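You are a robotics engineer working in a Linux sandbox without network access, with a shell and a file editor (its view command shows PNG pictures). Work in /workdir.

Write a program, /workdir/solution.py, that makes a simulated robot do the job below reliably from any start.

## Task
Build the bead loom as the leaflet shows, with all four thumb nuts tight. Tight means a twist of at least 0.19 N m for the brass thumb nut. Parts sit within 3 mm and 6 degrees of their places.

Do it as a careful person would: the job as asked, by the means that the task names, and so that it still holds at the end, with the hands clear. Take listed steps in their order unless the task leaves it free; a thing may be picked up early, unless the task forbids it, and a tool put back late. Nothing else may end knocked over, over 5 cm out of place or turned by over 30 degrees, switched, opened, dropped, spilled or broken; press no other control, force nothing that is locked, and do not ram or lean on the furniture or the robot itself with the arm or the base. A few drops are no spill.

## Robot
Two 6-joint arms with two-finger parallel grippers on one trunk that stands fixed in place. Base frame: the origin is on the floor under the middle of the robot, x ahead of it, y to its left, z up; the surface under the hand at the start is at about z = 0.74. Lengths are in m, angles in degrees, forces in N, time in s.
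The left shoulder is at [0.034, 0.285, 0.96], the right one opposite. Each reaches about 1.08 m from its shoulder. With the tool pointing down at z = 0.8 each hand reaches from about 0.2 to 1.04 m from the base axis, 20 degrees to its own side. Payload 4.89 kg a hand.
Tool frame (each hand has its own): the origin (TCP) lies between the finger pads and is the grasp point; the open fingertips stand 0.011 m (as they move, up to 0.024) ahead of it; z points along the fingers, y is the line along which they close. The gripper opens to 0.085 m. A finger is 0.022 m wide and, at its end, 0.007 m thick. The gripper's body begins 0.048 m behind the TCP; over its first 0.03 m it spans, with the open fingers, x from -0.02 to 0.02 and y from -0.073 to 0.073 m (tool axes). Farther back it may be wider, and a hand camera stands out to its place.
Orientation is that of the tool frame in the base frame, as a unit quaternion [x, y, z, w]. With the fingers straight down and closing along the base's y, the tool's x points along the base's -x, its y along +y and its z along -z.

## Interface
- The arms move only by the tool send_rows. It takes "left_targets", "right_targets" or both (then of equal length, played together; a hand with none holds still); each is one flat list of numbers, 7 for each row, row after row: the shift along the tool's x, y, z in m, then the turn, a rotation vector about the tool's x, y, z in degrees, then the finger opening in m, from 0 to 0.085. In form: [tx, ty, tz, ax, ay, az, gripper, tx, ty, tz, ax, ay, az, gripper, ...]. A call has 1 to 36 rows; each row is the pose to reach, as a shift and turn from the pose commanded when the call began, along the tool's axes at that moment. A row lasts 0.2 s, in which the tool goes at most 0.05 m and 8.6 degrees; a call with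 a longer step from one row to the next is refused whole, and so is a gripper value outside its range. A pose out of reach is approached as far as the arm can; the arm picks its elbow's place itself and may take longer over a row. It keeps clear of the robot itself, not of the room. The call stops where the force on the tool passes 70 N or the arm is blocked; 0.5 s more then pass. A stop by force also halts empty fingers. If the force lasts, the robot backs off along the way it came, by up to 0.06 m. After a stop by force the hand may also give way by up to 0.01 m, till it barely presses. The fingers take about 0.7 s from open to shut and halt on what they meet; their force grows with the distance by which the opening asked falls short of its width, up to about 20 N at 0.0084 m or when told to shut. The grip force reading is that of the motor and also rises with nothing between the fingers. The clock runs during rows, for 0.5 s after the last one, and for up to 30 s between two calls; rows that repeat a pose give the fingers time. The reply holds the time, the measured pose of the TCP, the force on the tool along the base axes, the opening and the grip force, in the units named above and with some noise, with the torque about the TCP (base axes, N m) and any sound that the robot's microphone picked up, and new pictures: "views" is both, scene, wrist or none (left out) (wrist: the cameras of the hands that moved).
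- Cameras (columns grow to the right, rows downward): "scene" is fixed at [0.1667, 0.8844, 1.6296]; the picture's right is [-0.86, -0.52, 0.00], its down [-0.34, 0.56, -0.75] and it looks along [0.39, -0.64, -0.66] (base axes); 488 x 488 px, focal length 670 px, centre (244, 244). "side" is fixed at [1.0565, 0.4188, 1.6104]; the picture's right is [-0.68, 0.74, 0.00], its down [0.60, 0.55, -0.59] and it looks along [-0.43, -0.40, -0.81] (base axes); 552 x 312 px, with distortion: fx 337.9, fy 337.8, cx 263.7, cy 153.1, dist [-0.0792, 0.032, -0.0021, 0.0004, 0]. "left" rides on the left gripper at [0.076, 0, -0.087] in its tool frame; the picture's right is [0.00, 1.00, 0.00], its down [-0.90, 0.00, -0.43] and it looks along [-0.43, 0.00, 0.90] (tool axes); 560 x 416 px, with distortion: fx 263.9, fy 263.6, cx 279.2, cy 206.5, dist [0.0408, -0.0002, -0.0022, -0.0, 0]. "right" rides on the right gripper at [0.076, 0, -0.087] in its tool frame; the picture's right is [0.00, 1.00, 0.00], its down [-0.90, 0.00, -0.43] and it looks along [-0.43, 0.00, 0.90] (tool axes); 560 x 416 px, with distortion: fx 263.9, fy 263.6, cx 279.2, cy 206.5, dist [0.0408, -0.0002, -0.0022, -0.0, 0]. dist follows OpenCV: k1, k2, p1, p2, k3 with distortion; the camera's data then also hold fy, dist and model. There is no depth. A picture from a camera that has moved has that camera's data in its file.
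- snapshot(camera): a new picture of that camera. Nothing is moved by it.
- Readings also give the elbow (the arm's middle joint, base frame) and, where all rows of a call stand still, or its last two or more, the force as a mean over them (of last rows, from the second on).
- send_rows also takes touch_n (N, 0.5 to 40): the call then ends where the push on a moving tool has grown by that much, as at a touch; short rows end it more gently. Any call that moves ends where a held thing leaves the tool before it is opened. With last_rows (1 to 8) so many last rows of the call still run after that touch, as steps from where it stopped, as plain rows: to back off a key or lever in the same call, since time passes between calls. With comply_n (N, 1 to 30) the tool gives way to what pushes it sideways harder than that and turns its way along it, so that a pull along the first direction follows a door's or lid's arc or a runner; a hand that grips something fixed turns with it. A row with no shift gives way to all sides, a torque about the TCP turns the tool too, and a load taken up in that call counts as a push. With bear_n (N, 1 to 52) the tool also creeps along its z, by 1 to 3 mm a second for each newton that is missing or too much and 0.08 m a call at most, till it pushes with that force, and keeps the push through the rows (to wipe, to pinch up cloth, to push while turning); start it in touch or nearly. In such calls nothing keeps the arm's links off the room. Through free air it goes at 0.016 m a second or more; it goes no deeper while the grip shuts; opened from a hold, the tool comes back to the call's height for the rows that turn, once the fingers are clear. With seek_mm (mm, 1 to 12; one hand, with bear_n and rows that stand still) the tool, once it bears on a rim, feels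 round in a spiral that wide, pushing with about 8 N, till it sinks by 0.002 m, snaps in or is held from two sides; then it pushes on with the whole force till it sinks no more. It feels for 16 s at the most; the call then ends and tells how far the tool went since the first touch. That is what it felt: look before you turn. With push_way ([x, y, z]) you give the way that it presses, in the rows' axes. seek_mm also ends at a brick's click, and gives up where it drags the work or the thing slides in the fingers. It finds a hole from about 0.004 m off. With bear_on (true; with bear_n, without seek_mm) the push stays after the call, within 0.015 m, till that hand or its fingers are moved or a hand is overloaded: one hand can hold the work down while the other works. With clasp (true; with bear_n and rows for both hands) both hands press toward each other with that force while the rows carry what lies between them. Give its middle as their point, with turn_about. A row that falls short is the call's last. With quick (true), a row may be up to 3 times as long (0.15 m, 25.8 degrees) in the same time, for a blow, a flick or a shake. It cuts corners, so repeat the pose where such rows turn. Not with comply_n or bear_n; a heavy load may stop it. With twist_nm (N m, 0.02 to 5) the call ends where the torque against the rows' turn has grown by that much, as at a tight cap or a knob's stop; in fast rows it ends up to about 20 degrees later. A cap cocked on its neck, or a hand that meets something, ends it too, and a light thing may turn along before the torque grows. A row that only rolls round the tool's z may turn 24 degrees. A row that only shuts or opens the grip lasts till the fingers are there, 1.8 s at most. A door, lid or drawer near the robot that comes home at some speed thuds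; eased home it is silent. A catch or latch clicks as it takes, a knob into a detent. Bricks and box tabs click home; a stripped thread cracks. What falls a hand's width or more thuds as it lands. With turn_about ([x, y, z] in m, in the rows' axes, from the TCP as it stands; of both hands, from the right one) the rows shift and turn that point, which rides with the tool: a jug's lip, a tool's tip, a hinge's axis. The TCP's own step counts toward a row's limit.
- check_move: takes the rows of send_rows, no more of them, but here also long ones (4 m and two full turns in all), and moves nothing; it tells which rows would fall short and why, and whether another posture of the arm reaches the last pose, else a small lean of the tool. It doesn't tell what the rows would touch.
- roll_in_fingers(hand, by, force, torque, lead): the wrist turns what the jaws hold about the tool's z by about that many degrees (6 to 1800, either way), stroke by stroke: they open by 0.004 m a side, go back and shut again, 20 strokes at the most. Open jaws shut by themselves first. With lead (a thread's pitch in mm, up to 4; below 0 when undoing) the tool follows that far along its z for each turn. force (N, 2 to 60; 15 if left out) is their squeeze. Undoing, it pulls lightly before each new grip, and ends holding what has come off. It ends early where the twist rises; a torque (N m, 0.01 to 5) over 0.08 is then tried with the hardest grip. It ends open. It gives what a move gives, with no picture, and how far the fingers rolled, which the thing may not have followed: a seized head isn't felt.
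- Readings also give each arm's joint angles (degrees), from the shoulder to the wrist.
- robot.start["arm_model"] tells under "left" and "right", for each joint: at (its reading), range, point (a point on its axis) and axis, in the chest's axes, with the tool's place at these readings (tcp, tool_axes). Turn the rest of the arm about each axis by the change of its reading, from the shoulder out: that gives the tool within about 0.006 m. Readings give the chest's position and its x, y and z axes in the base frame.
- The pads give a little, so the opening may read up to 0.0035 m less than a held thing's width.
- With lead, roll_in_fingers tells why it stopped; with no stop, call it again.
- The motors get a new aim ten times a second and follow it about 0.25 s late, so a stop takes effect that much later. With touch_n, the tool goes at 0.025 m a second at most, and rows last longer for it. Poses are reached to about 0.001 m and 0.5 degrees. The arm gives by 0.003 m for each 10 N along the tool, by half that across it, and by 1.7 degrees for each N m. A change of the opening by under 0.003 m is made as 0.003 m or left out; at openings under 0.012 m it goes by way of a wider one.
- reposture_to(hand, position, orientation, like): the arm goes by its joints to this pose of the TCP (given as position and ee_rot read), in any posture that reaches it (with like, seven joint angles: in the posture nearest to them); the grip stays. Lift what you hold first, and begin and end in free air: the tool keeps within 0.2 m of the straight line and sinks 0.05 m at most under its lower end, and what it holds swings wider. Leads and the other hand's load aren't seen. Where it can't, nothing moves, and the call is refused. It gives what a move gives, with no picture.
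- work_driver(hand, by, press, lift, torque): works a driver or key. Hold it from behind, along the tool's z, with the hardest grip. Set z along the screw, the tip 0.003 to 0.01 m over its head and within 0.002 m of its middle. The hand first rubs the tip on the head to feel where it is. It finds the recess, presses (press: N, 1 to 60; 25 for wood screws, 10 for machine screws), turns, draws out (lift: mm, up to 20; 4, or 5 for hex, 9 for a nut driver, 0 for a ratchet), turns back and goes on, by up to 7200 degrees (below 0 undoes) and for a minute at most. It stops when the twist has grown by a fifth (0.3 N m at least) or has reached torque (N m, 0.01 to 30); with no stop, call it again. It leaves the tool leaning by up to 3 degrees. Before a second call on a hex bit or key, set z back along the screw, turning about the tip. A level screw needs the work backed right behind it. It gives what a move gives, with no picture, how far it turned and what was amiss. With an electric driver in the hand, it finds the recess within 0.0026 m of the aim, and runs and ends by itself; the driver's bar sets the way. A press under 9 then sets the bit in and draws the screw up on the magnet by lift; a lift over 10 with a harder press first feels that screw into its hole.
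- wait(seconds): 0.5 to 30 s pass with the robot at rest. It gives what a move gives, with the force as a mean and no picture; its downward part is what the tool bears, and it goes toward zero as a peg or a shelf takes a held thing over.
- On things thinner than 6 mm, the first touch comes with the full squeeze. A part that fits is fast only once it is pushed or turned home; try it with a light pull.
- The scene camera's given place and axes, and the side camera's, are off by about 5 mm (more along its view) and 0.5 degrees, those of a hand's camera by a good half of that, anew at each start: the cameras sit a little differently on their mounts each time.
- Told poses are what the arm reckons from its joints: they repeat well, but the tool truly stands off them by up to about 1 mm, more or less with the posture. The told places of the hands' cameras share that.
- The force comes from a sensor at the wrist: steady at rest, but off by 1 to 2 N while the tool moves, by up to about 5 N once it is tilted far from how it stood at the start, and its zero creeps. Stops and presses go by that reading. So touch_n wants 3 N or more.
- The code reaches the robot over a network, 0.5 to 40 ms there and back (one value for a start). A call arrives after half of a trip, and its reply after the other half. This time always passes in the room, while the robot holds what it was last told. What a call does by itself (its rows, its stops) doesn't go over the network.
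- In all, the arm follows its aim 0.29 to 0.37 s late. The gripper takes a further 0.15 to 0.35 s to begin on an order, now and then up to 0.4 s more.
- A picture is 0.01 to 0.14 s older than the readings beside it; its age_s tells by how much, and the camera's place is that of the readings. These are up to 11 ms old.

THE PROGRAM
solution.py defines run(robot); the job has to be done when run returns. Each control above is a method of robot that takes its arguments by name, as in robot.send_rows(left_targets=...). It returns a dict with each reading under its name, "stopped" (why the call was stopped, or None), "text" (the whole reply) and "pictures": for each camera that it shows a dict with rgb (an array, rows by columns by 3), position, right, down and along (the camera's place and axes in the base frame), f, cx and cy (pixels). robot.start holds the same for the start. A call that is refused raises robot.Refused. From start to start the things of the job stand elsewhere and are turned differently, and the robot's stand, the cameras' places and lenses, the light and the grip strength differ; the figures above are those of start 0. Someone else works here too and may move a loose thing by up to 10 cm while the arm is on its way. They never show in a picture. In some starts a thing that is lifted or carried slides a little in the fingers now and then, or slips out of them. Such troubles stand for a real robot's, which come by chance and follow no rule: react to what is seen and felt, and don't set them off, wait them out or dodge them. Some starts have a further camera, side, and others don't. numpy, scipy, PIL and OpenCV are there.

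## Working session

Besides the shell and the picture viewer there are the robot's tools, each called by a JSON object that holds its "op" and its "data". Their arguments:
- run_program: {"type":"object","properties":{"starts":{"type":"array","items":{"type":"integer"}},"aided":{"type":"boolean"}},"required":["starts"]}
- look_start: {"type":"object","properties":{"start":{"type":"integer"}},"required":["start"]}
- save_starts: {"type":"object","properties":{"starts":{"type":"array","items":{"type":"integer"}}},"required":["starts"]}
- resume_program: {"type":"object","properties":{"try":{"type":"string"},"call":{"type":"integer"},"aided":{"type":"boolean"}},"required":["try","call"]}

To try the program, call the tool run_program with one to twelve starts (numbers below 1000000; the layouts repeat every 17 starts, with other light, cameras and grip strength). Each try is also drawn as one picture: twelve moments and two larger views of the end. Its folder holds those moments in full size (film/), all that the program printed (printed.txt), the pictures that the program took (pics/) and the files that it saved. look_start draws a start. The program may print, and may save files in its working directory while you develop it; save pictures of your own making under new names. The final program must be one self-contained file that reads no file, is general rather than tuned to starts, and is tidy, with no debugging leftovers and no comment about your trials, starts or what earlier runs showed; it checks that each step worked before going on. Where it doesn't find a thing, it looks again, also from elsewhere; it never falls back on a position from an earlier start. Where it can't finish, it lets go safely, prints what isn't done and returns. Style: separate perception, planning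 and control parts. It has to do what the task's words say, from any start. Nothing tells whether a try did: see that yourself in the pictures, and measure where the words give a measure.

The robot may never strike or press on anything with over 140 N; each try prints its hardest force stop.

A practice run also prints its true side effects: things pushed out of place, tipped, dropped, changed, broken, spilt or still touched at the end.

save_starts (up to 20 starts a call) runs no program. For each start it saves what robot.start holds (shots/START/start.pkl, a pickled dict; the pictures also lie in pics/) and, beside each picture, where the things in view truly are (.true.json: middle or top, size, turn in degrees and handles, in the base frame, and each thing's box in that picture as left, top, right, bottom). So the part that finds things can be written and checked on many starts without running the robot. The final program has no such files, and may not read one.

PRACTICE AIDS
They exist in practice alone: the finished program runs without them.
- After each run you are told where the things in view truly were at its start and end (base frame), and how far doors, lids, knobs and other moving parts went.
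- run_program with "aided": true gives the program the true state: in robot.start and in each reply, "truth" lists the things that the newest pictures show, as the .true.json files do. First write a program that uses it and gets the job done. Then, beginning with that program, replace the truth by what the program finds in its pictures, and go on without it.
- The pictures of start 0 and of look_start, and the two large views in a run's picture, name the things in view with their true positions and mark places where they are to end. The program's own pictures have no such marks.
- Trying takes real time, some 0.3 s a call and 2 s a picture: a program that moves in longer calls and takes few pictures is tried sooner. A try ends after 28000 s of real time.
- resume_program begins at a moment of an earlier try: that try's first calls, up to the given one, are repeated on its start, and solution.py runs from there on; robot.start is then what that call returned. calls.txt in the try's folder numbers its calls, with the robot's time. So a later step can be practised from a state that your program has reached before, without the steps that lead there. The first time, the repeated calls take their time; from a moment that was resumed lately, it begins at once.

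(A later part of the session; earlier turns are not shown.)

```bash
cd /workdir && cat src/40_reach.py src/45_plan.py
```

```text
# ============================================================================ planning: what the arms reach

ROW_SHIFT, ROW_TURN = 45.0, 8.0
LONGEST_STRETCH, WRIST_RANGE, FARTHEST_INWARD, LOWEST_WRIST = 795.0, 160.0, 52.0, 860.0
FOREARM_ROOM, HAND_ROOM = 65.0, 110.0


def facing(yaw, lean=0.0):
    """Fingers down, leaning away from the camera; at yaw 0 the camera is on the robot's side."""
    return turn(Z, yaw) @ turn(Y, -lean) @ np.diag([-1.0, 1.0, -1.0])


def yaw_of(tool):
    return heading(-(align(tool[:3, 2], -Z) @ tool[:3, 0]))


def lean_of(tool):
    return angle_between(tool[:3, 2], -Z)


def path(start, end, step=ROW_SHIFT, turn_step=ROW_TURN):
    """Poses along a straight line. The wrist turns by way of yaw 0, as it cannot go right round."""
    yaws = yaw_of(start), yaw_of(end)
    leans = [tool[:3, :3] @ facing(yaw).T for tool, yaw in zip((start, end), yaws)]
    leans = [Rotation.from_matrix(lean).as_rotvec() for lean in leans]
    degrees = math.hypot(yaws[1] - yaws[0], math.degrees(np.linalg.norm(leans[1] - leans[0])))
    count = math.ceil(max(gap_between(start, end)[0] / step, degrees / turn_step, 1))
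    return [pose(start[:3, 3] + share * (end[:3, 3] - start[:3, 3]),
                 Rotation.from_rotvec(leans[0] + share * (leans[1] - leans[0])).as_matrix()
                 @ facing(yaws[0] + share * (yaws[1] - yaws[0]))) for share in np.arange(1, count + 1) / count]


def shoulder(side):
    return np.array([60.0, 420.0 * SIDES[side], 960.0])


def posture(side, tool):
    """Where the forearm ends, and the heading of the plane in which the arm moves."""
    wrist = tool[:3, 3] - 242 * tool[:3, 2] - shoulder(side)
    aside = math.degrees(math.asin(min(1.0, 134 / max(math.hypot(*wrist[:2]), 1.0))))
    plane = heading(wrist) + SIDES[side] * aside
    across = turn(Z, plane) @ Y
    return shoulder(side) + wrist - (wrist @ across) * across - 100 * unit(np.cross(tool[:3, 2], across)), plane


def spare_reach(side, tool):
    return LONGEST_STRETCH - np.linalg.norm(posture(side, tool)[0] - shoulder(side))


def spare_room(world, side, tool):
    """How much farther out to its side the arm may go: a wall may stand at the table's end."""
    outermost = max(SIDES[side] * posture(side, tool)[0][1] + FOREARM_ROOM, SIDES[side] * tool[1, 3] + HAND_ROOM)
    return world.table_ends[side] - outermost


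def reachable(world, side, tool):
    joint, plane = posture(side, tool)
    return (spare_reach(side, tool) > 0 and abs(yaw_of(tool) - plane) < WRIST_RANGE and abs(yaw_of(tool)) < 170
            and -SIDES[side] * plane < FARTHEST_INWARD and joint[2] > LOWEST_WRIST
            and spare_room(world, side, tool) > 0)


def nearer_side(spot):
    return min(SIDES, key=lambda side: np.linalg.norm(spot - shoulder(side)))


def parking(side):
    return pose((400, 310 * SIDES[side], 1130), facing(0))


def pulled_in(world, side, tool):
    """The pose, moved away from the table's end and toward the shoulder as far as it takes to reach it."""
    while spare_room(world, side, tool) < 5:
        tool = shifted(tool, -5 * SIDES[side] * Y)
    while spare_reach(side, tool) < 10:
        tool = shifted(tool, 10 * unit((shoulder(side) - tool[:3, 3]) * (1, 1, 0)))
    return tool


def viewpoint(spot, distance, yaw, lean=0.0):
    """The hand's pose that puts a spot in the middle of what its camera sees beside the fingers."""
    rotation = facing(yaw, lean)
    return pose(spot - rotation @ (distance * turn(Y, -12) @ Z + CAMERA_MOUNT[:3, 3]), rotation)


# ============================================================================ planning: grips and moves

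CARRY_HEIGHT = 105.0
ROOMY = 2.5
BAD_COST = 80.0

# For each kind: the axes along which the fingers may close on it, with a cost, and how far they reach down its sides.
BAR_SPINS = (0, -18, 18)
CLOSING_AXES = {CHEEK: [(X, 0), (Y, 1), (Z, 2)], KEEPER: [(X, 0), (Y, 1), (Z, 2)], DISH: [(Y, 0), (X, 1)],
                NUT: [(turn(Z, yaw) @ X, 0) for yaw in range(0, 180, 15)],
                **{bar: [(turn(Z, spin) @ X, abs(spin) / 9) for spin in BAR_SPINS] for bar in BARS}}
BITES = {CHEEK: (20, 11, 7), KEEPER: (8.5, 6.5), DISH: (12, 8), NUT: (11, 8, 6.5),
         SPRING: (14, 11.5, 9.5), ROLLER: (19, 16, 14)}
TURNING_LEANS = (30, -60)
LEANS = (0, -15, 15, -30, -45, *TURNING_LEANS)
SPARES = {7.0: 0.0, 4.0: 0.6, 2.0: 2.0}


def clearance(points, things, least=25.0):
    """The least distance from some points to some things, as far as it is under a limit."""
    along = np.ascontiguousarray(points.T)
    for thing in things:
        corners, margin = place(thing.pose, thing.shape.corners), max(least, 0)
        near = (along > corners.min(0)[:, None] - margin) & (along < corners.max(0)[:, None] + margin)
        if near.all(0).any():
            least = min(least, thing.distance(points[near.all(0)]).min())
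    return least


def hand_at(tool, opening):
    return place(tool, hand_points(round(opening)))


def crowding_cost(room):
    return 2 * max(0, ROOMY - room) + 12 * max(0, 0.8 - room)


class Grasp:
    """A way to hold a part: `hold` is the part's pose in the tool frame."""

    def __init__(self, part, rotation, anchor, lean, width, spare, cost):
        lowest = np.array([6 * np.clip(lean / 30, -1, 1), 0, fingertip(width) - 5])
        self.hold = inverse(pose(anchor - rotation @ lowest, rotation)) @ part.pose
        self.part, self.lean, self.width, self.cost = part, lean, width, cost
        self.opening = min(FULLY_OPEN, width + 2 * spare)

    @property
    def tool(self):
        return self.part.pose @ inverse(self.hold)

    def cost_at(self, tool, obstacles):
        """How crowded the hand is, open and shut, where it takes or leaves the part."""
        part = Thing(self.part.shape, tool @ self.hold)
        return crowding_cost(min(clearance(hand_at(tool, self.opening), obstacles + [part], ROOMY),
                                 clearance(hand_at(tool, self.width), obstacles, ROOMY)))


def pad_places(part, lean, depth, length):
    """(cost, slide, bite) for the pads, on a part that reaches so far down and sideways from its middle.

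    A part that lies the wrong way up is taken deep, and by a corner that stays off the mat after a quarter turn.
    """
    bites, slides = BITES[part.shape], [(5 * abs(share), share * length) for share in (0, -0.2, 0.2, -0.4, 0.4)]
    if part.tilt > 45:
        bites = [depth + min(depth, 10) - gap for gap in (2, 4.5)]
        if lean in TURNING_LEANS:
            slides.append((0, np.sign(lean) * (7 + 12 * math.cos(math.radians(lean)) - min(length, 10))))
    return [(cost + 0.5 * (bites[0] - bite), slide, bite) for cost, slide in slides for bite in bites]


def grasp_families(part):
    """The ways to take a part from above: one list for each attitude of the hand, the plainest first."""
    axes = part.pose[:3, :3]
    corners = part.shape.corners @ axes.T
    for (axis, fuss), sign in itertools.product(CLOSING_AXES[part.shape], (1, -1)):
        closing = sign * axes @ axis
        if abs(closing[2]) > 0.35:
            continue
        across = axes[:, 0 if axis is Z else 2]
        down = min((way * side for side in (across, np.cross(across, closing)) for way in (1, -1)),
                   key=lambda direction: direction[2])
        sideways, faces = np.cross(closing, down), part.shape.body.corners() @ axes.T @ closing
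        depth, length, width = (corners @ down).max(), (corners @ sideways).max(), np.ptp(faces)
        middle = part.position + faces.mean() * closing
        for lean in LEANS:
            rotation = np.c_[sideways, closing, down] @ turn(Y, -lean)
            plain = fuss + abs(lean) / 10 + lean_of(rotation) / 15 + abs(yaw_of(rotation)) / 200
            family = [Grasp(part, rotation, middle + slide * sideways + (bite - 5 - depth) * down,
                            lean, width, spare, plain + cost + SPARES[spare])
                      for cost, slide, bite in pad_places(part, lean, depth, length) for spare in SPARES]
            yield sorted(family, key=lambda grasp: grasp.cost)


def carrying(tool, table, load=None):
    """The pose, raised till hand and load pass over everything on the table."""
    points = hand_at(tool, 0)
    if load is not None:
        points = np.vstack([points, place(tool @ load.pose, load.shape.corners)])
    return lifted(tool, max(0, table + CARRY_HEIGHT - points[:, 2].min()))


def workable(world, side, tool, load):
    return reachable(world, side, tool) and reachable(world, side, carrying(tool, world.table, load))


def way_out(tool):
    """The steepest direction in which open fingers slide off a part."""
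    return unit(Z - tool[:3, 1] * tool[2, 1])


# One arm takes a part and leaves it at a target pose: in a seat, or else on the mat.
Move = collections.namedtuple('Move', 'cost side grasp target seat')
NO_MOVE = Move(BAD_COST, None, None, None, None)


def cheapest(*moves):
    return min(moves, key=lambda move: move.cost)


def stroke_yaws(side, spot):
    """Where the longest turn of the wrist that screws a nut down begins and ends."""
    plane = posture(side, pose(spot, facing(0)))[1]
    first = min(plane + WRIST_RANGE - 10, 165)
    return first, max(first - 270, -165)


def seat_targets(world, side, seat, hold):
    """The poses in which a held part may go into a seat."""
    target = world.seated(seat).pose
    if seat.shape is NUT:
        rotation = facing(stroke_yaws(side, target[:3, 3])[0] - 10) @ hold[:3, :3]
        return [pose(target[:3, 3], align(rotation[:, 2], Z) @ rotation)]
    return [target @ pose(rotation=turn(seat.shape.up, yaw) @ turn(Z, spin))
            for yaw in (0, 180) for spin in (BAR_SPINS if seat.shape in BARS else (0,))]


def free_spots(world, part, sides):
    """A few places on the mat that these arms reach, with room for a part and for the fingers."""
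    room = np.min([thing.distance(world.mat + 8 * Z) for thing in world.things(part)], axis=0)
    merit = np.minimum(room, part.shape.radius + 45) - 0.02 * np.linalg.norm(world.mat - part.position, axis=1)
    spots = []
    for index in np.argsort(-merit):
        spot = world.mat[index]
        if room[index] > part.shape.radius + 12 and all(np.linalg.norm(spot - other) > 50 for other in spots) \
                and all(reachable(world, side, pose(spot + (25, 0, 180), facing(0))) for side in sides):
            spots.append(spot)
    return spots[:4]


def mat_targets(load, spots):
    """(cost, pose) for resting a held part on the mat; the nearer to upright it comes, the cheaper."""
    face = load.pose[:3, 2] if abs(load.pose[1, 2]) < 0.7 else load.pose[:3, 0]
    square = wrap(math.degrees(math.atan2(face[0], face[2])), 90)
    targets = []
    for lean in (square, square - 90, square + 90):
        part = Thing(load.shape, pose(rotation=facing(0, lean) @ load.pose[:3, :3]))
        part.pose = levelled(part)
        length = facing(0, lean) @ load.pose[:3, 2 if load.shape in BARS else 0]
        if -63 < lean < 33 and (load.shape is NUT or abs(length[2]) < 0.5):
            cost = Thing(load.shape, spun_level(part)).tilt / 3.5 + abs(lean) / 15
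            height = -place(part.pose, load.shape.corners)[:, 2].min()
            for yaw in (0, -45, 45, -90, 90, -135, 135):
                rotation = turn(Z, yaw) @ part.pose[:3, :3]
                targets += [(cost + rank / 2 + abs(yaw) / 100, pose(spot + height * Z, rotation))
                            for rank, spot in enumerate(spots)]
    return targets


def turnable(world, part, things):
    """Whether a part that lies the wrong way up leaves a hand the room to give it a quarter turn toward upright."""
    ways = [part.pose[:3, 2]] if part.tilt < 135 else [part.pose[:3, 1], -part.pose[:3, 1]]
    tools = [pose(part.position + 5 * Z, facing(heading(-lean * way), lean)) for way in ways for lean in TURNING_LEANS]
    return any(workable(world, side, tool, None) and clearance(hand_at(tool, FULLY_OPEN), things) > 5
               for tool in tools for side in SIDES)


def best_move(world, part, seat, targets):
    """The cheapest move of a part; targets(side, hold) gives the (cost, pose) in which it may be left."""
    options, obstacles = [], world.obstacles(part)
    for family in grasp_families(part):
        plainest = family[0]
        for side in SIDES:
            if workable(world, side, plainest.tool, Thing(part.shape, plainest.hold)):
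                options += [(plainest.cost + cost + (side != nearer_side(part.position)), side, family, target)
                            for cost, target in targets(side, plainest.hold)]
    taking = functools.cache(lambda grasp: grasp.cost_at(grasp.tool, obstacles) + world.misgiving(grasp.tool))
    best = NO_MOVE
    for least, side, family, target in sorted(options, key=lambda option: option[0]):
        for grasp in family:
            cost, bound = least + grasp.cost - family[0].cost, 0.92 * best.cost - 0.3
            if cost > bound:
                break
            cost += taking(grasp)
            if cost > bound:
                continue
            end, left = target @ inverse(grasp.hold), Thing(part.shape, target)
            if cost + crowding_cost(hand_at(end, grasp.width)[:, 2].min() - world.table) > bound:
                continue
            if not workable(world, side, end, Thing(part.shape, grasp.hold)):
                break
            cost += grasp.cost_at(end, obstacles)
            if cost < bound and left.tilt > 45 and part.shape not in BARS:
                cost += 0 if turnable(world, left, world.things(part)) else 8
            best = cheapest(best, Move(cost, side, grasp, target, seat))
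    return best


def move_to_seat(world, part, seat):
    def targets(side, hold):
        ends = [(target, target @ inverse(hold)) for target in seat_targets(world, side, seat, hold)]
        return [(lean_of(end) / 2 + abs(yaw_of(end)) / 200, target) for target, end in ends if lean_of(end) < 20]

    return NO_MOVE if part.shape is NUT and part.tilt > 6 else best_move(world, part, seat, targets)


def move_to_mat(world, part, *helpers):
    spots = {side: free_spots(world, part, (side, *helpers)) for side in SIDES}
    return best_move(world, part, None, lambda side, hold: mat_targets(Thing(part.shape, hold), spots[side]))


def lying_on(world, part):
    """The loose part, if any, that lifting this one would upset."""
    for other in world.loose:
        rising = [Thing(part.shape, lifted(part.pose, height)) for height in (4, 8, 12, 16)]
        if other is not part and other.position[2] > part.position[2] \
                and clearance(np.vstack([place(step.pose, core_points(part.shape)) for step in rising]), [other]) < -1:
            return other
    return None


def next_move(world, part, seat):
    """The move that brings a part nearest to its seat: straight there, or else by way of the mat."""
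    upper = lying_on(world, part)
    if upper is not None:
        clearing = move_to_mat(world, upper)
        return clearing._replace(cost=clearing.cost + 15)
    direct = move_to_seat(world, part, seat)
    if direct.cost < 12:
        return direct
    relay = move_to_mat(world, part, nearer_side(world.seated(seat).position))
    return cheapest(direct, relay._replace(cost=relay.cost + 10))


def choose_move(world, parts, seat):
    """The best next move of any of these parts, or None; the first that is easy will do."""
    best, goal = NO_MOVE, world.seated(seat).position
    for part in sorted(parts, key=lambda part: part.tilt + np.linalg.norm(part.position - goal) / 50):
        if best.cost > 5:
            best = cheapest(best, next_move(world, part, seat))
    return best if best.grasp else None


def route(world, side, start, goal, load=None):
    """Waypoints: straight up, across clear of the leaflet, and last to a pose above the goal."""
    ends = [carrying(tool, world.table, load) for tool in (start, goal)]
    for height in (0, 70, 140, 210):
        across = [pulled_in(world, side, lifted(tool, height)) if height else tool for tool in ends]
        passed = np.vstack([hand_at(tool, FULLY_OPEN)[::7] for tool in path(*across)[:-1]] + [start[:3, 3]])
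        if world.leaflet is None or clearance(passed, [world.leaflet]) > 12:
            break
    return [ends[0], *across, ends[1]] if height else ends


def viewpoints(world, side, spot, distance, yaws):
    """Poses from which to look at a spot, each moved till it is clear of everything."""
    tools = []
    for yaw in yaws:
        options = [carrying(viewpoint(spot, distance, yaw, lean), world.table) for lean in (10, 0, -10, 20)]
        tool = max(options, key=lambda option: min(spare_room(world, side, option), 5))
        while clearance(hand_at(pulled_in(world, side, tool), FULLY_OPEN), world.things()) < 15:
            tool = shifted(tool, (-15, 0, 15))
        tools.append(pulled_in(world, side, tool))
    return [tool for tool in tools if reachable(world, side, tool)]
```

```bash
cd /workdir && cat dev/log.py dev/drop.py tmp/common.py tmp/r4.py tmp/r1.py tmp/s2.py; ls runs | tail -40; df -h /workdir | tail -1
```

```text
# ---- development wrapper (never part of the final program)
import pickle, time, traceback
np.set_printoptions(precision=1, suppress=True, linewidth=200)
_F = open('log.txt', 'w'); _S = dict(b=None, T=None, t=0, n=0); _REC = []
_TN = {'cheek': 'loom cheek', 'keeper': 'axle keeper', 'dish': 'bead dish', 'spring bar': 'spring bar', 'roller': 'warp roller', 'nut': 'brass thumb nut'}
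def L(*a): print(f"[{_S['t']:5.0f} #{_S['n']}]", *a, file=_F, flush=True)
def _truth(name, near):
    T = [x for x in (_S['T'] or []) if x['name'] == _TN.get(name, name)]
    if not T: return None
    return min(T, key=lambda x: np.linalg.norm(np.array(x['centre']) * 1000 - near))
def _err(thing):
    x = _truth(thing.shape.name, thing.position)
    return '' if x is None else f"truth-est {np.array(x['centre']) * 1000 - thing.position} yaw {x['yaw']} tilt {x['tilt']}"
def _keep(tag, views, **k):
    _REC.append((tag, _S['n'], [(v.side, v.picture, v.opening, v.camera.error.copy(), v.camera.bias.copy(), v.camera.cast.copy()) for v in views], _S['T'], k))
def _wrap(cls, name):
    def deco(f):
        old = getattr(cls, name); setattr(cls, name, lambda self, *a, **k: f(old, self, *a, **k))
    return deco
@_wrap(Arm, 'send')
def _(old, self, poses, opening=None, look=False, **o):
    old(self, poses, opening, look, **o); r = self.reply; _S['t'] = r['time_s']; _S['n'] += 1
    if self.view is not None: self.view.side, self.view.picture = self.side, r['pictures'][self.side]
    if r.get('truth') and self.view is not None: _S['T'] = r['truth']
    _S['g'] = max(_S.get('g', 0), r[self.side + '_grasp_force'])
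    for line in r['text'].split('\n'):
        if 'sound' in line.lower() or 'heard' in line.lower(): L(' SOUND', line[:150])
    if self.stopped or _S.get('v'):
        w = _S['b'].world; p = place(self.tool, self.load.position) if self.load else self.tool[:3, 3]
        L('   .' if _S.get('v') else ' stop', place(inverse(w.base.pose), p) if w.base else p, f'yaw {yaw_of(self.tool):.1f} F', self.force, f'Tz {self.twist} w {self.opening:.1f}', (self.stopped or '').split(':', 1)[-1][:50])
def _state(w):
    return dict(table=w.table, base=w.base and w.base.pose.copy(), leaf=w.leaflet and w.leaflet.pose, trays=[(t.shape is BAR_TRAY, t.pose.copy()) for t in w.trays], mat=w.mat, ends=dict(w.table_ends),
                loose=[(p.shape.name, p.pose.copy()) for p in w.loose], filled=[SEATS.index(s) for s in w.filled])
@_wrap(Builder, 'survey')
def _(old, self):
    old(self); w = self.world
    L('survey', w.base.position, f'{heading(w.base.pose[:3, 0]):.1f}', 'bias', self.arms['right'].camera.bias, 'trays', len(w.trays), 'ends', *w.table_ends.values(), 'missing', [k.name for k in w.missing().elements()])
@_wrap(World, 'update_parts')
def _(old, self, views, spot, radius):
    before = _state(self); t = time.time(); old(self, views, spot, radius); _keep('inspect', views, spot=spot, radius=radius, before=before, after=_state(self))
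    L(' inspect', spot[:2], radius, 'missing', [k.name for k in self.missing().elements()], f'{time.time() - t:.0f}s', *[f'| {p.shape.name} {p.position} tilt {p.tilt:.0f}' for p in self.loose if p.tilt > 25 and np.linalg.norm((p.position - spot)[:2]) < radius])
@_wrap(Builder, 'plan')
def _(old, self, seat):
    m = old(self, seat)
    if m is None: L('PLAN', SEATS.index(seat), 'in seat already'); return m
    g = m.grasp
    L(f'PLAN {SEATS.index(seat)} {g.part.shape.name} {m.side} {"seat" if m.seat else "mat"} cost {m.cost:.1f} lean {g.lean} w {g.width:.0f} open {g.opening:.0f} yaw {yaw_of(g.tool):.0f} tilt {g.part.tilt:.0f}->{Thing(g.part.shape, m.target).tilt:.0f} endlean {lean_of(m.target @ inverse(g.hold)):.0f} at', g.part.position, _err(g.part)); return m
@_wrap(World, 'still_there')
def _(old, self, part, view, earlier):
    p0 = part.pose.copy(); r = old(self, part, view, earlier); _keep('hover', [view], part=(part.shape.name, p0), ok=r, state=_state(self))
    L(' hover', r, part.position - p0[:3, 3], f'{Match(part, [view], self.things(part)).share:.2f}'); return r
_held = held_pose
def held_pose(load, view):
    H, slid = _held(load, view); d = pose_twist(H @ inverse(load.pose)); _keep('held', [view], load=(load.shape.name, load.pose.copy()))
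    L(' held', 'SLID' if slid else '', H[:3, 3] - load.position, f'pitch {math.degrees(d[4]):.1f}', '%.2f->%.2f' % tuple(Match(Thing(load.shape, view.tool @ p), [view]).share for p in (load.pose, H)), f'w {view.opening:.1f}', _err(Thing(load.shape, view.tool @ load.pose))); return H, slid
@_wrap(World, 'track_base')
def _(old, self, views, others=()):
    p0 = self.base.pose.copy(); r = old(self, views, others); d = gap_between(p0, self.base.pose)
    if not r or d[0] > .5 or d[1] > .3: L(' track', r, len(views), self.base.position - p0[:3, 3], f'{d[1]:.2f}', f'{Match(self.base, views, self.things(self.base) + list(others)).share:.2f}')
    if not r: _keep('track', views, state=_state(self))
    return r
@_wrap(Builder, 'insert')
def _(old, self, arm, seat, target):
    _S['v'] = 1; n = _S['n']
    try: h = old(self, arm, seat, target)
    finally: _S['v'] = 0
    L(f' inserted {h:.1f} in {_S["n"] - n} calls'); return h
@_wrap(Builder, 'screw_down')
def _(old, self, arm, seat, height):
    _S['v'] = 1; n = _S['n']
    try: t = old(self, arm, seat, height)
    finally: _S['v'] = 0
    L(f' twist {t:.3f} in {_S["n"] - n} calls, grip', _S['g']); _S['g'] = 0; return t
@_wrap(World, 'is_home')
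def _(old, self, seat, views):
    r = old(self, seat, views); _keep('seated', views, seat=SEATS.index(seat), state=_state(self))
    part = self.seated(seat); share = fit(part, views, self.things(seat), looseness((1, 1, 3), 2), (5, 3, 2, 1.5)).share
    L(' SEATED', SEATS.index(seat), r, f'{share:.2f}', np.array(self.misplacement(seat, part)), _err(self.seated(seat))); return r
@_wrap(World, 'doubtful_seats')
def _(old, self, views):
    r = old(self, views)
    if r: L(' DOUBT', [SEATS.index(s) for s in r])
    return r
_init = Setback.__init__
def _sb(self, reason, spot=None): _init(self, reason, spot); L('SETBACK', reason, spot)
Setback.__init__ = _sb
def run(robot):
    b = _S['b'] = Builder(robot); t = time.time()
    try: _setup(b) if '_setup' in globals() else None; b.build(); b.withdraw()
    except Exception: L(traceback.format_exc()); raise
    finally:
        L('END', len(b.world.filled), f'real {time.time() - t:.0f}s cpu {time.process_time():.0f}s')
        for k, r in enumerate(_REC):
            _REC[k] = (*r[:2], [(s, {**p, 'rgb': cv2.imencode('.png', np.asarray(p['rgb']))[1]}, *x) for s, p, *x in r[2]], *r[3:])
        pickle.dump(_REC, open('rec.pkl', 'wb'))

# ---- development: injected drops
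DROP_P, DROP_MAX, TUMBLE_P, DROP_SEED = 0.3, 6, 0.5, 1
def _setup(b):
    rng = np.random.default_rng(int(abs(b.robot.start['right_position'][1]) * 1e4) + int(np.asarray(b.robot.start['pictures']['left']['rgb']).sum() % 1000) + DROP_SEED)
    D = dict(at=None, n=0)
    class Proxy:
        def __init__(self, arm): self.arm = arm
        def send_rows(self, **k):
            arm = self.arm; key = arm.side + '_targets'
            if arm.load is not None and D['at'] is not None and arm.asked_opening == 0:
                D['at'] -= 1
                if D['at'] < 0:
                    D['at'] = None; rows = np.array(k[key]).reshape(-1, 7); i = int(rng.integers(len(rows)))
                    rows = np.vstack([rows, [rows[-1]] * 4])[:min(36, i + 4)]; rows[-4:-1, 6] = min(85, arm.grasp.width + 12) / 1000
                    rows = np.vstack([rows[-34:] if 0 else rows[:34], [rows[:34][-1]] * 2]); rows[-2:, 6] = 0
                    k[key] = rows.ravel().tolist(); L(f'DROP {arm.load.shape.name} row {i} of {len(rows)}')
            return b.robot.send_rows(**k)
    for arm in b.arms.values(): arm.robot = Proxy(arm)
    old = Builder.pick
    def pick(self, arm, grasp):
        D['at'] = None; old(self, arm, grasp)
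        if D['n'] < DROP_MAX and grasp.part.tilt < 45 and rng.random() < DROP_P:
            D['n'] += 1
            if rng.random() < TUMBLE_P and grasp.part.shape not in BARS:
                ends = [pose(spot + h * Z, facing(yaw, -60)) for spot in free_spots(self.world, grasp.part, [arm.side]) for yaw in (-120, -90, 90, 120) for h in (rng.uniform(55, 100),)]
                ends = [e for e in ends if workable(self.world, arm.side, e, arm.load) and clearance(hand_at(e, 85), self.world.things()) > 10]
                if ends:
                    e = ends[rng.integers(len(ends))]; self.travel(arm, e); L('TUMBLE', grasp.part.shape.name, e[:3, 3])
                    arm.grip(85); arm.load = None; raise Setback('tumbled', arm.tool[:3, 3])
            D['at'] = int(rng.choice([0, 0, 0, 0, 1, 2, 3]))
    Builder.pick = pick
import pickle, sys, glob, json, time
sys.path.insert(0,'/workdir/tmp'); from mont import mont
for f in sorted(glob.glob('/workdir/src/*.py')): exec(compile(open(f).read(),f,'exec'))
np.set_printoptions(precision=2,suppress=True,linewidth=170)
def draw(view,things,others=(),box=None,z=3,pad=12,hand=True):
    E=[Edges(t,view,([view.hand] if hand else [])+[o for o in others if o is not t]).measure(2) for t in things]
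    uv=np.vstack([e.pixels for e in E]+[view.project(np.array([t.position for t in things]))])
    if box is None: box=np.r_[np.clip(uv.min(0)-pad,0,view.size-20),np.maximum(uv.max(0)+pad,20)].astype(int)
    box=np.array(box)
    im=cv2.resize(view.rgb[box[1]:box[3],box[0]:box[2],::-1],None,fx=z,fy=z,interpolation=cv2.INTER_CUBIC)
    for e in E:
        for p,a in zip((e.pixels-box[:2]+.5)*z-.5,e.agreement()): cv2.circle(im,(int(p[0]*16),int(p[1]*16)),int(8+3*z),(0,255,0) if a>.5 else (255,0,255),-1,cv2.LINE_AA,4)
    return im
def truth(s,name): return [pose(np.array(t['centre'])*1000,turn(Z,t['yaw'])) for t in json.load(open(f'/workdir/shots/{s}/pics/000_side.true.json'))['things'] if t['name']==name]
STARTS=(0,2,3,5,7,9,10,12,13,15)
def load(s,run='013'):
    out,T=pickle.load(open(f'/workdir/runs/{run}_start{s}/out.pkl','rb'))
    cams={k:Camera() for k in ('left','right')}; V={}
    for tag,side,pic,op in out: V.setdefault((tag,side),[]).append(View(pic,cams[side],min(op,85)))
    get=lambda n:[pose(np.array(x['centre'])*1000,turn(Z,x['yaw'])) for x in T if x['name']==n]
    return cams,V,get
def loadcal(s):
    cams,V,get=load(s); r=pickle.load(open('/workdir/tmp/cal.pkl','rb'))[s]
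    for k in cams: cams[k].error,cams[k].cast=r[k][:2]
    return cams,V,get,Thing(BASE,r['right'][2])
def ortho(v,F,hx,hy,z,step=0.5):
    P=np.stack(np.meshgrid(np.arange(-hx,hx+step/2,step),np.arange(hy,-hy-step/2,-step),[z]),-1)[:,:,0]
    return sample(v.rgb[:,:,::-1].astype(np.float32),v.project(place(F,P))).astype(np.uint8)
SH={s.name:s for s in (CHEEK,KEEPER,NUT,DISH,ROLLER,SPRING)}
def rec(name):
    R=pickle.load(open(f'/workdir/runs/{name}/rec.pkl','rb')); out=[]
    for tag,n,vs,T,k in R:
        V=[]
        for side,p,op,err,bias,cast in vs:
            c=Camera(); c.error,c.bias,c.cast=err,bias,cast
            v=View({**p,'rgb':cv2.imdecode(p['rgb'],-1)},c,op); v.side=side; V.append(v)
        out.append((tag,n,V,T,k))
    return out
def world_of(st):
    w=World(); w.table=st['table']; w.base=Thing(BASE,st['base'].copy()); w.leaflet=None if st['leaf'] is None else Thing(LEAFLET,st['leaf'])
    w.trays=[Thing(BAR_TRAY if b else PLAIN_TRAY,p.copy()) for b,p in st['trays']]; w.mat=st['mat']; w.table_ends=st.get('ends',dict(left=775,right=625))
    w.loose=[Thing(SH[n],p.copy()) for n,p in st['loose']]; w.filled=[SEATS[i] for i in st['filled']]
    return w
def pics(run,side,first,count,cam=None,openings=None):
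    import os
    fs=sorted(f for f in os.listdir(f'/workdir/runs/{run}/pics') if f.endswith(side+'.json') and not f.startswith('000'))[first:first+count]
    cam=cam or Camera(); V=[]
    for i,f in enumerate(fs):
        p=json.load(open(f'/workdir/runs/{run}/pics/{f}')); p['rgb']=cv2.imread(f'/workdir/runs/{run}/pics/{f[:-4]}png')[:,:,::-1].copy()
        V.append(View(p,cam,openings[i] if openings else 85.0))
    return V
# replay an inspection: RUN:CALL[:kind]; prints trials of settled for a kind
exec(open('/workdir/tmp/common.py').read())
TN={'cheek': 'loom cheek', 'keeper': 'axle keeper', 'dish': 'bead dish', 'spring bar': 'spring bar', 'roller': 'warp roller', 'nut': 'brass thumb nut'}
ims=[]
for a in sys.argv[1:]:
    run,call,kind=a.split(':'); kind=kind.replace('_',' ')
    for tag,n,V,T,k in rec(run):
        if tag=='inspect' and n==int(call):
            w=world_of(k['before']); t=time.time(); w.update_parts(V,k['spot'],k['radius']); print(a,f'{time.time()-t:.0f}s')
            P=[p for p in w.loose if p.shape.name==kind and np.linalg.norm((p.position-k['spot'])[:2])<k['radius']]
            for p in P: m=Match(p,V,w.things(p)); print('  ',p.position,f'tilt {p.tilt:.0f} share {m.share:.2f} ev {m.evidence:.0f}')
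            tr=[x for x in T if x['name']==TN[kind] and np.linalg.norm(np.array(x['centre'][:2])*1000-k['spot'][:2])<k['radius']]
            print('   true',[(x['centre'],x['yaw'],x['tilt']) for x in tr])
            c=min([np.array(x['centre'])*1000 for x in tr] or [k['spot']],key=lambda q:np.linalg.norm(q[:2]-k['spot'][:2]))
            for v in V:
                uv=v.project(c); h=45 if k['radius']>150 else 60; z=360//(2*h); b=np.clip(uv-h,0,v.size-2*h).astype(int)
                ims.append(draw(v,P or [Thing(NUT,pose((0,0,-500)))],w.things(),box=np.r_[b,b+2*h],z=z))
mont(ims,6 if len(ims)>9 else 3,'/workdir/tmp/m.png')
# regression of detection on recorded inspections: r1.py GLOB [kinds]
exec(open('/workdir/tmp/common.py').read())
import multiprocessing as mp
cv2.setNumThreads(1)
NAMES={CHEEK:'loom cheek',KEEPER:'axle keeper',DISH:'bead dish',SPRING:'spring bar',ROLLER:'warp roller',NUT:'brass thumb nut'}
KINDS=sys.argv[2].split(',') if sys.argv[2:] else ['sp','ro']
def score(w,T,k):
    out=[];n=0
    for shape,name in NAMES.items():
        if shape.name[:2] not in KINDS: continue
        tr=[np.array(x['centre'])*1000+(0,0,w.table-740) for x in T if x['name']==name]
        tr=[p for p in tr if not any(np.linalg.norm(w.seated(s).position-p)<6 for s in w.filled)]
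        P=[p for p in w.loose if p.shape is shape]
        for p in tr:
            if np.linalg.norm((p-k['spot'])[:2])<k['radius']-50:
                n+=1; e=min([np.linalg.norm(q.position-p) for q in P],default=99)
                if e>2.7: out.append(f'{shape.name[:2]}{"MISS" if e>25 else round(e)}')
        if shape is not NUT:
            for q in P:
                if np.linalg.norm((q.position-k['spot'])[:2])<k['radius']-50 and min([np.linalg.norm(q.position-p) for p in tr],default=99)>25: out.append(shape.name[:2]+'FALSE')
    return out,n
def job(run):
    line=run; tot=np.zeros(4)
    for tag,n,V,T,k in rec(run):
        if tag!='inspect' or not T: continue
        old,cnt=score(world_of(k['after']),T,k)
        if not cnt: continue
        w=world_of(k['before']); t=time.time(); w.update_parts(V,k['spot'],k['radius']); new,_=score(w,T,k); tot+=(cnt,len(old),len(new),time.time()-t)
        if old or new: line+=f" #{n}{'F' if k['radius']>150 else 'N'}:{','.join(old)}>{','.join(new)}"
    return line,tot
runs=[r[5:] for r in sorted(glob.glob('runs/'+sys.argv[1])) if r[5:] not in ('016_start27','016_start32')]
with mp.Pool(2) as pool:
    tot=0
    for line,t in pool.imap(job,runs): print(line,flush=True); tot=tot+t
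print('count, old bad, new bad, seconds',tot)
exec(open('/workdir/tmp/common.py').read())
_m=World.misplacement; last=[0]
def mp(self,s,p): last[0]=_m(self,s,p); return last[0]
World.misplacement=mp
for run in sorted(glob.glob('runs/01[56]_*')):
    line=run[9:]
    for tag,n,V,T,k in rec(run[5:]):
        if tag=='seated':
            w=world_of(k['state']); s=SEATS[k['seat']]; ok=w.is_home(s,V)
            if not ok or last[0][0]>1.5 or abs(last[0][1])>1.5 or last[0][2]>2.5: line+=f" {k['seat']}{'' if ok else ' NOT'}{np.round(last[0],1)}"
    print(line)
013_start12
013_start13
013_start15
013_start2
013_start3
013_start5
013_start7
013_start9
014_start0
014_start12
014_start13
014_start16
015_start0
015_start12
015_start13
015_start5
016_start18
016_start19
016_start20
016_start21
016_start23
016_start24
016_start25
016_start26
016_start27
016_start28
016_start31
016_start32
017_start1
017_start10
017_start11
017_start14
017_start15
017_start2
017_start3
017_start4
017_start6
017_start7
017_start8
017_start9
/dev/vda        252G  6.8G   75G   9% /
```

```bash
cd /workdir && for s in 4 8; do echo == $s; grep -v '   \.' runs/017_start$s/log.txt | grep -n -E 'DROP|SETBACK|PLAN [78]|inspect|END|TUMBLE|SEATED [6-9]' | sed -n '/PLAN 7/,$p' | head -24 | cut -c1-190; done
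```

```text
== 4
62:[  601 #193] PLAN 7 roller right seat cost 0.6 lean 0 w 22 open 30 yaw 0 tilt 0->0 endlean 0 at [ 827.3 -243.8  761. ] truth-est [-0.3 -0.2  1. ] yaw -90.0 tilt 0
65:[  622 #200] DROP roller row 6 of 12
66:[  626 #201] SETBACK the roller slipped [ 788.3 -120.7  845.8]
67:[  643 #208]  inspect [ 788.3 -120.7] 210 missing ['roller'] 9s
68:[  660 #211]  inspect [ 827.4 -331.9] 120 missing ['roller'] 7s
69:[  660 #211] PLAN 7 roller right seat cost 0.6 lean 0 w 22 open 30 yaw 0 tilt 0->0 endlean 0 at [ 827.3 -331.9  761. ] truth-est [-0.3 -0.1  1. ] yaw -90.0 tilt 0
87:[  734 #258] SETBACK the roller does not go into its place None
90:[  760 #268]  inspect [ 625. -105.] 120 missing ['roller'] 3s
91:[  760 #268] PLAN 7 roller right seat cost 0.6 lean 0 w 22 open 30 yaw 0 tilt 0->0 endlean 0 at [ 624.6 -103.2  750. ] truth-est [-0.6  0.2  1. ] yaw -90.0 tilt 11
94:[  779 #274] DROP roller row 6 of 12
95:[  783 #275] SETBACK the roller slipped [ 788.2 -120.2  872.2]
96:[  799 #281]  inspect [ 788.2 -120.2] 210 missing ['roller'] 10s
97:[  816 #284]  inspect [ 789.6 -107.3] 120 missing ['roller'] 6s
98:[  816 #284] PLAN 7 roller right seat cost 0.6 lean 0 w 22 open 30 yaw -5 tilt 0->0 endlean 0 at [ 790.1 -107.3  812.1] truth-est [-1.1  0.3  0.9] yaw 86.0 tilt 98
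101:[  832 #290] DROP roller row 0 of 6
102:[  835 #291] SETBACK the roller slipped [ 788.5 -120.3  872.2]
103:[  850 #297]  inspect [ 788.5 -120.3] 210 missing ['roller'] 14s
104:[  866 #300]  inspect [ 790.1 -107.4] 120 missing ['roller'] 2s
105:[  866 #300] PLAN 7 roller right seat cost 0.6 lean 0 w 22 open 30 yaw -5 tilt 0->0 endlean 0 at [ 790.5 -107.2  811.8] truth-est [-0.5  0.2  0.2] yaw 86.0 tilt 93
108:[  882 #306] DROP roller row 0 of 6
109:[  884 #307] SETBACK the roller slipped [ 788.7 -120.2  873. ]
110:[  936 #326]  inspect [ 776.8 -315.8] 210 missing ['roller', 'roller'] 9s
111:[  962 #332]  inspect [780.4 287.8] 210 missing ['roller', 'roller'] 4s
113:[  981 #336]  inspect [ 788.7 -120.2] 210 missing ['roller'] 10s
== 8
68:[  644 #208] PLAN 7 roller right seat cost 0.7 lean 0 w 22 open 30 yaw 5 tilt 0->0 endlean 0 at [ 755.  -333.5  761.5] truth-est [-1.  -0.5  0.5] yaw -85.0 tilt 0
72:[  670 #217] DROP roller row 10 of 16
73:[  673 #218] SETBACK the roller slipped [ 805.2 -233.6  811.5]
74:[  690 #225]  inspect [ 805.2 -233.6] 210 missing ['roller'] 3s
75:[  702 #228]  inspect [ 762.9 -421.3] 120 missing ['roller'] 5s
76:[  702 #228] PLAN 7 roller right seat cost 0.7 lean 0 w 22 open 30 yaw 5 tilt 0->0 endlean 0 at [ 763.1 -421.2  761.5] truth-est [-1.1 -0.8  0.5] yaw -85.0 tilt 0
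92:[  776 #275] SETBACK the roller does not go into its place None
95:[  804 #285]  inspect [ 625. -210.] 120 missing ['roller'] 3s
96:[  804 #285] PLAN 7 roller right seat cost 0.7 lean 0 w 22 open 30 yaw -0 tilt 0->0 endlean 0 at [ 625.1 -212.2  750.5] truth-est [-1.1 -0.8  0.5] yaw -90.0 tilt 11
112:[  878 #332] SETBACK the roller does not go into its place None
115:[  905 #342]  inspect [ 625. -210.] 120 missing ['roller'] 3s
116:[  905 #342] PLAN 7 roller right seat cost 0.7 lean 0 w 22 open 30 yaw -0 tilt 0->0 endlean 0 at [ 624.9 -210.3  750.5] truth-est [-0.9 -0.7  0.5] yaw -90.0 tilt 11
132:[  978 #389] SETBACK the roller does not go into its place None
135:[ 1006 #399]  inspect [ 625. -210.] 120 missing ['roller'] 4s
136:[ 1006 #399] PLAN 7 roller right seat cost 0.7 lean 0 w 22 open 30 yaw -0 tilt 0->0 endlean 0 at [ 624.9 -210.   750.5] truth-est [-0.9 -1.   0.5] yaw -90.0 tilt 11
153:[ 1080 #446] SETBACK the roller does not go into its place None
154:[ 1118 #458]  inspect [ 711.3 -409.1] 210 missing ['roller', 'roller'] 18s
155:[ 1148 #462]  inspect [712.3 191. ] 210 missing ['roller', 'roller'] 6s
159:[ 1184 #473]  inspect [ 565. -195.] 120 missing ['roller'] 3s
160:[ 1184 #473] PLAN 7 roller right seat cost 0.7 lean 0 w 22 open 30 yaw -0 tilt 0->0 endlean 0 at [ 564.8 -195.3  750.5] truth-est [-0.8 -0.7  0.5] yaw -90.0 tilt 11
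163:[ 1203 #479] DROP roller row 4 of 10
165:[ 1206 #480] SETBACK the roller slipped [ 805.2 -234.4  872.2]
166:[ 1221 #486]  inspect [ 805.2 -234.4] 210 missing ['roller'] 6s
167:[ 1236 #489]  inspect [ 677.6 -218.1] 120 missing ['roller'] 6s
```

```bash
cd /workdir && echo == 14; grep -v '   \.' runs/017_start14/log.txt | grep -E 'DROP|SETBACK|PLAN|inspect|END|TUMBLE|SEATED' | head -40 | cut -c1-170; ls runs/017_start14
```

```text
== 14
[   64 #23]  inspect [ 560.4 -371. ] 210 missing ['cheek', 'cheek', 'cheek', 'cheek', 'keeper', 'keeper', 'keeper', 'keeper'] 96s
[  105 #29]  inspect [537. 215.] 210 missing [] 16s
[  122 #32]  inspect [616.6 160.2] 120 missing [] 2s
[  122 #32] PLAN 0 cheek left seat cost 0.0 lean 0 w 64 open 78 yaw -5 tilt 0->0 endlean 0 at [616.5 160.2 768.5] truth-est [-1.5  0.8  0.5] yaw -95.0 tilt 0
[  170 #50]  SEATED 0 True 0.80 [0.1 0.3 0.1] truth-est [-0.5  1.   0.5] yaw -94.0 tilt 0
[  180 #53]  inspect [558.8 165.7] 120 missing [] 5s
[  180 #53] PLAN 1 cheek left seat cost 0.0 lean 0 w 64 open 78 yaw -5 tilt 0->0 endlean 0 at [558.7 165.8 768.5] truth-est [-0.7  0.2  0.5] yaw -95.0 tilt 0
[  226 #70]  SEATED 1 True 0.80 [0.4 0.1 0.2] truth-est [-0.7  0.7  0.5] yaw -94.0 tilt 0
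[  237 #73]  inspect [500.8 171.2] 120 missing [] 3s
[  237 #73] PLAN 2 cheek left seat cost 0.0 lean 0 w 64 open 78 yaw -5 tilt 0->0 endlean 0 at [501.  171.1 768.5] truth-est [-1.   0.9  0.5] yaw -95.0 tilt 0
[  256 #81] DROP cheek row 0 of 6
[  259 #82] SETBACK the cheek slipped [617.7  21.5 874.5]
[  274 #88]  inspect [617.7  21.5] 210 missing ['cheek'] 3s
[  287 #91]  inspect [443.3 176.4] 120 missing ['cheek'] 1s
[  287 #91] PLAN 2 cheek left seat cost 0.0 lean 0 w 64 open 78 yaw -5 tilt 0->0 endlean 0 at [443.4 176.2 768.5] truth-est [-1.4  0.8  0.5] yaw -95.0 tilt 0
[  374 #143] SETBACK the cheek does not go into its place None
[  400 #153]  inspect [745. 120.] 120 missing ['cheek'] 1s
[  400 #153] PLAN 2 cheek left seat cost 0.0 lean 0 w 64 open 78 yaw 0 tilt 0->0 endlean 0 at [744.9 120.5 762.5] truth-est [-0.9  0.5  0.5] yaw -89.0 tilt 0
[  489 #205] SETBACK the cheek does not go into its place None
[  515 #215]  inspect [745. 120.] 120 missing ['cheek'] 1s
[  515 #215] PLAN 2 cheek left seat cost 0.0 lean 0 w 64 open 78 yaw -0 tilt 0->0 endlean 0 at [744.9 120.5 762.5] truth-est [-0.9  0.5  0.5] yaw -90.0 tilt 0
[  608 #269] SETBACK the cheek does not go into its place None
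[  634 #279]  inspect [745. 120.] 120 missing ['cheek'] 1s
[  634 #279] PLAN 2 cheek left seat cost 0.0 lean 0 w 64 open 78 yaw 0 tilt 0->0 endlean 0 at [745.4 119.4 762.5] truth-est [-1.4  0.6  0.5] yaw -90.0 tilt 0
[  725 #332] SETBACK the cheek does not go into its place None
[  766 #347]  inspect [ 560.4 -371.1] 210 missing ['cheek', 'cheek'] 24s | nut [ 503.9 -371.2  745.4] tilt 36
[  797 #351]  inspect [536.9 215. ] 210 missing ['cheek', 'cheek'] 3s
[  829 #361]  inspect [415.  30.] 120 missing ['cheek'] 1s
[  829 #361] PLAN 2 cheek left seat cost 0.0 lean 0 w 64 open 78 yaw 0 tilt 0->0 endlean 0 at [415.1  30.3 762.5] truth-est [-1.1  0.7  0.5] yaw -90.0 tilt 0
[  912 #412] SETBACK the cheek does not go into its place None
[  938 #422]  inspect [745. 120.] 120 missing ['cheek'] 1s
[  938 #422] PLAN 2 cheek left seat cost 0.0 lean 0 w 64 open 78 yaw -0 tilt 0->0 endlean 0 at [744.8 119.8 762.5] truth-est [-0.8  1.2  0.5] yaw -90.0 tilt 0
[  960 #430] TUMBLE cheek [745.  120.  834.5]
[  962 #431] SETBACK tumbled [744.9 120.5 834.6]
[  972 #434]  inspect [744.9 120.5] 210 missing [] 2s | cheek [730.4 162.2 746.5] tilt 90
[  972 #434] PLAN 2 in seat already
[  984 #437]  SEATED 2 True 0.88 [ 0.5 -0.1  0.6] truth-est [-0.7  0.8  0.5] yaw -93.0 tilt 0
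[  993 #440]  inspect [730.4 162.2] 120 missing [] 1s | cheek [730.3 162.3 746.5] tilt 90
[  993 #440] PLAN 3 cheek left mat cost 21.3 lean 30 w 64 open 78 yaw -62 tilt 90->0 endlean 60 at [730.3 162.3 746.5] truth-est [-1.3  0.7  0.5] yaw 29.0 tilt 90
[ 1037 #456]  inspect [745. 165.] 120 missing [] 2s
calls.txt
film
film.png
log.txt
pics
printed.txt
solution.py
```

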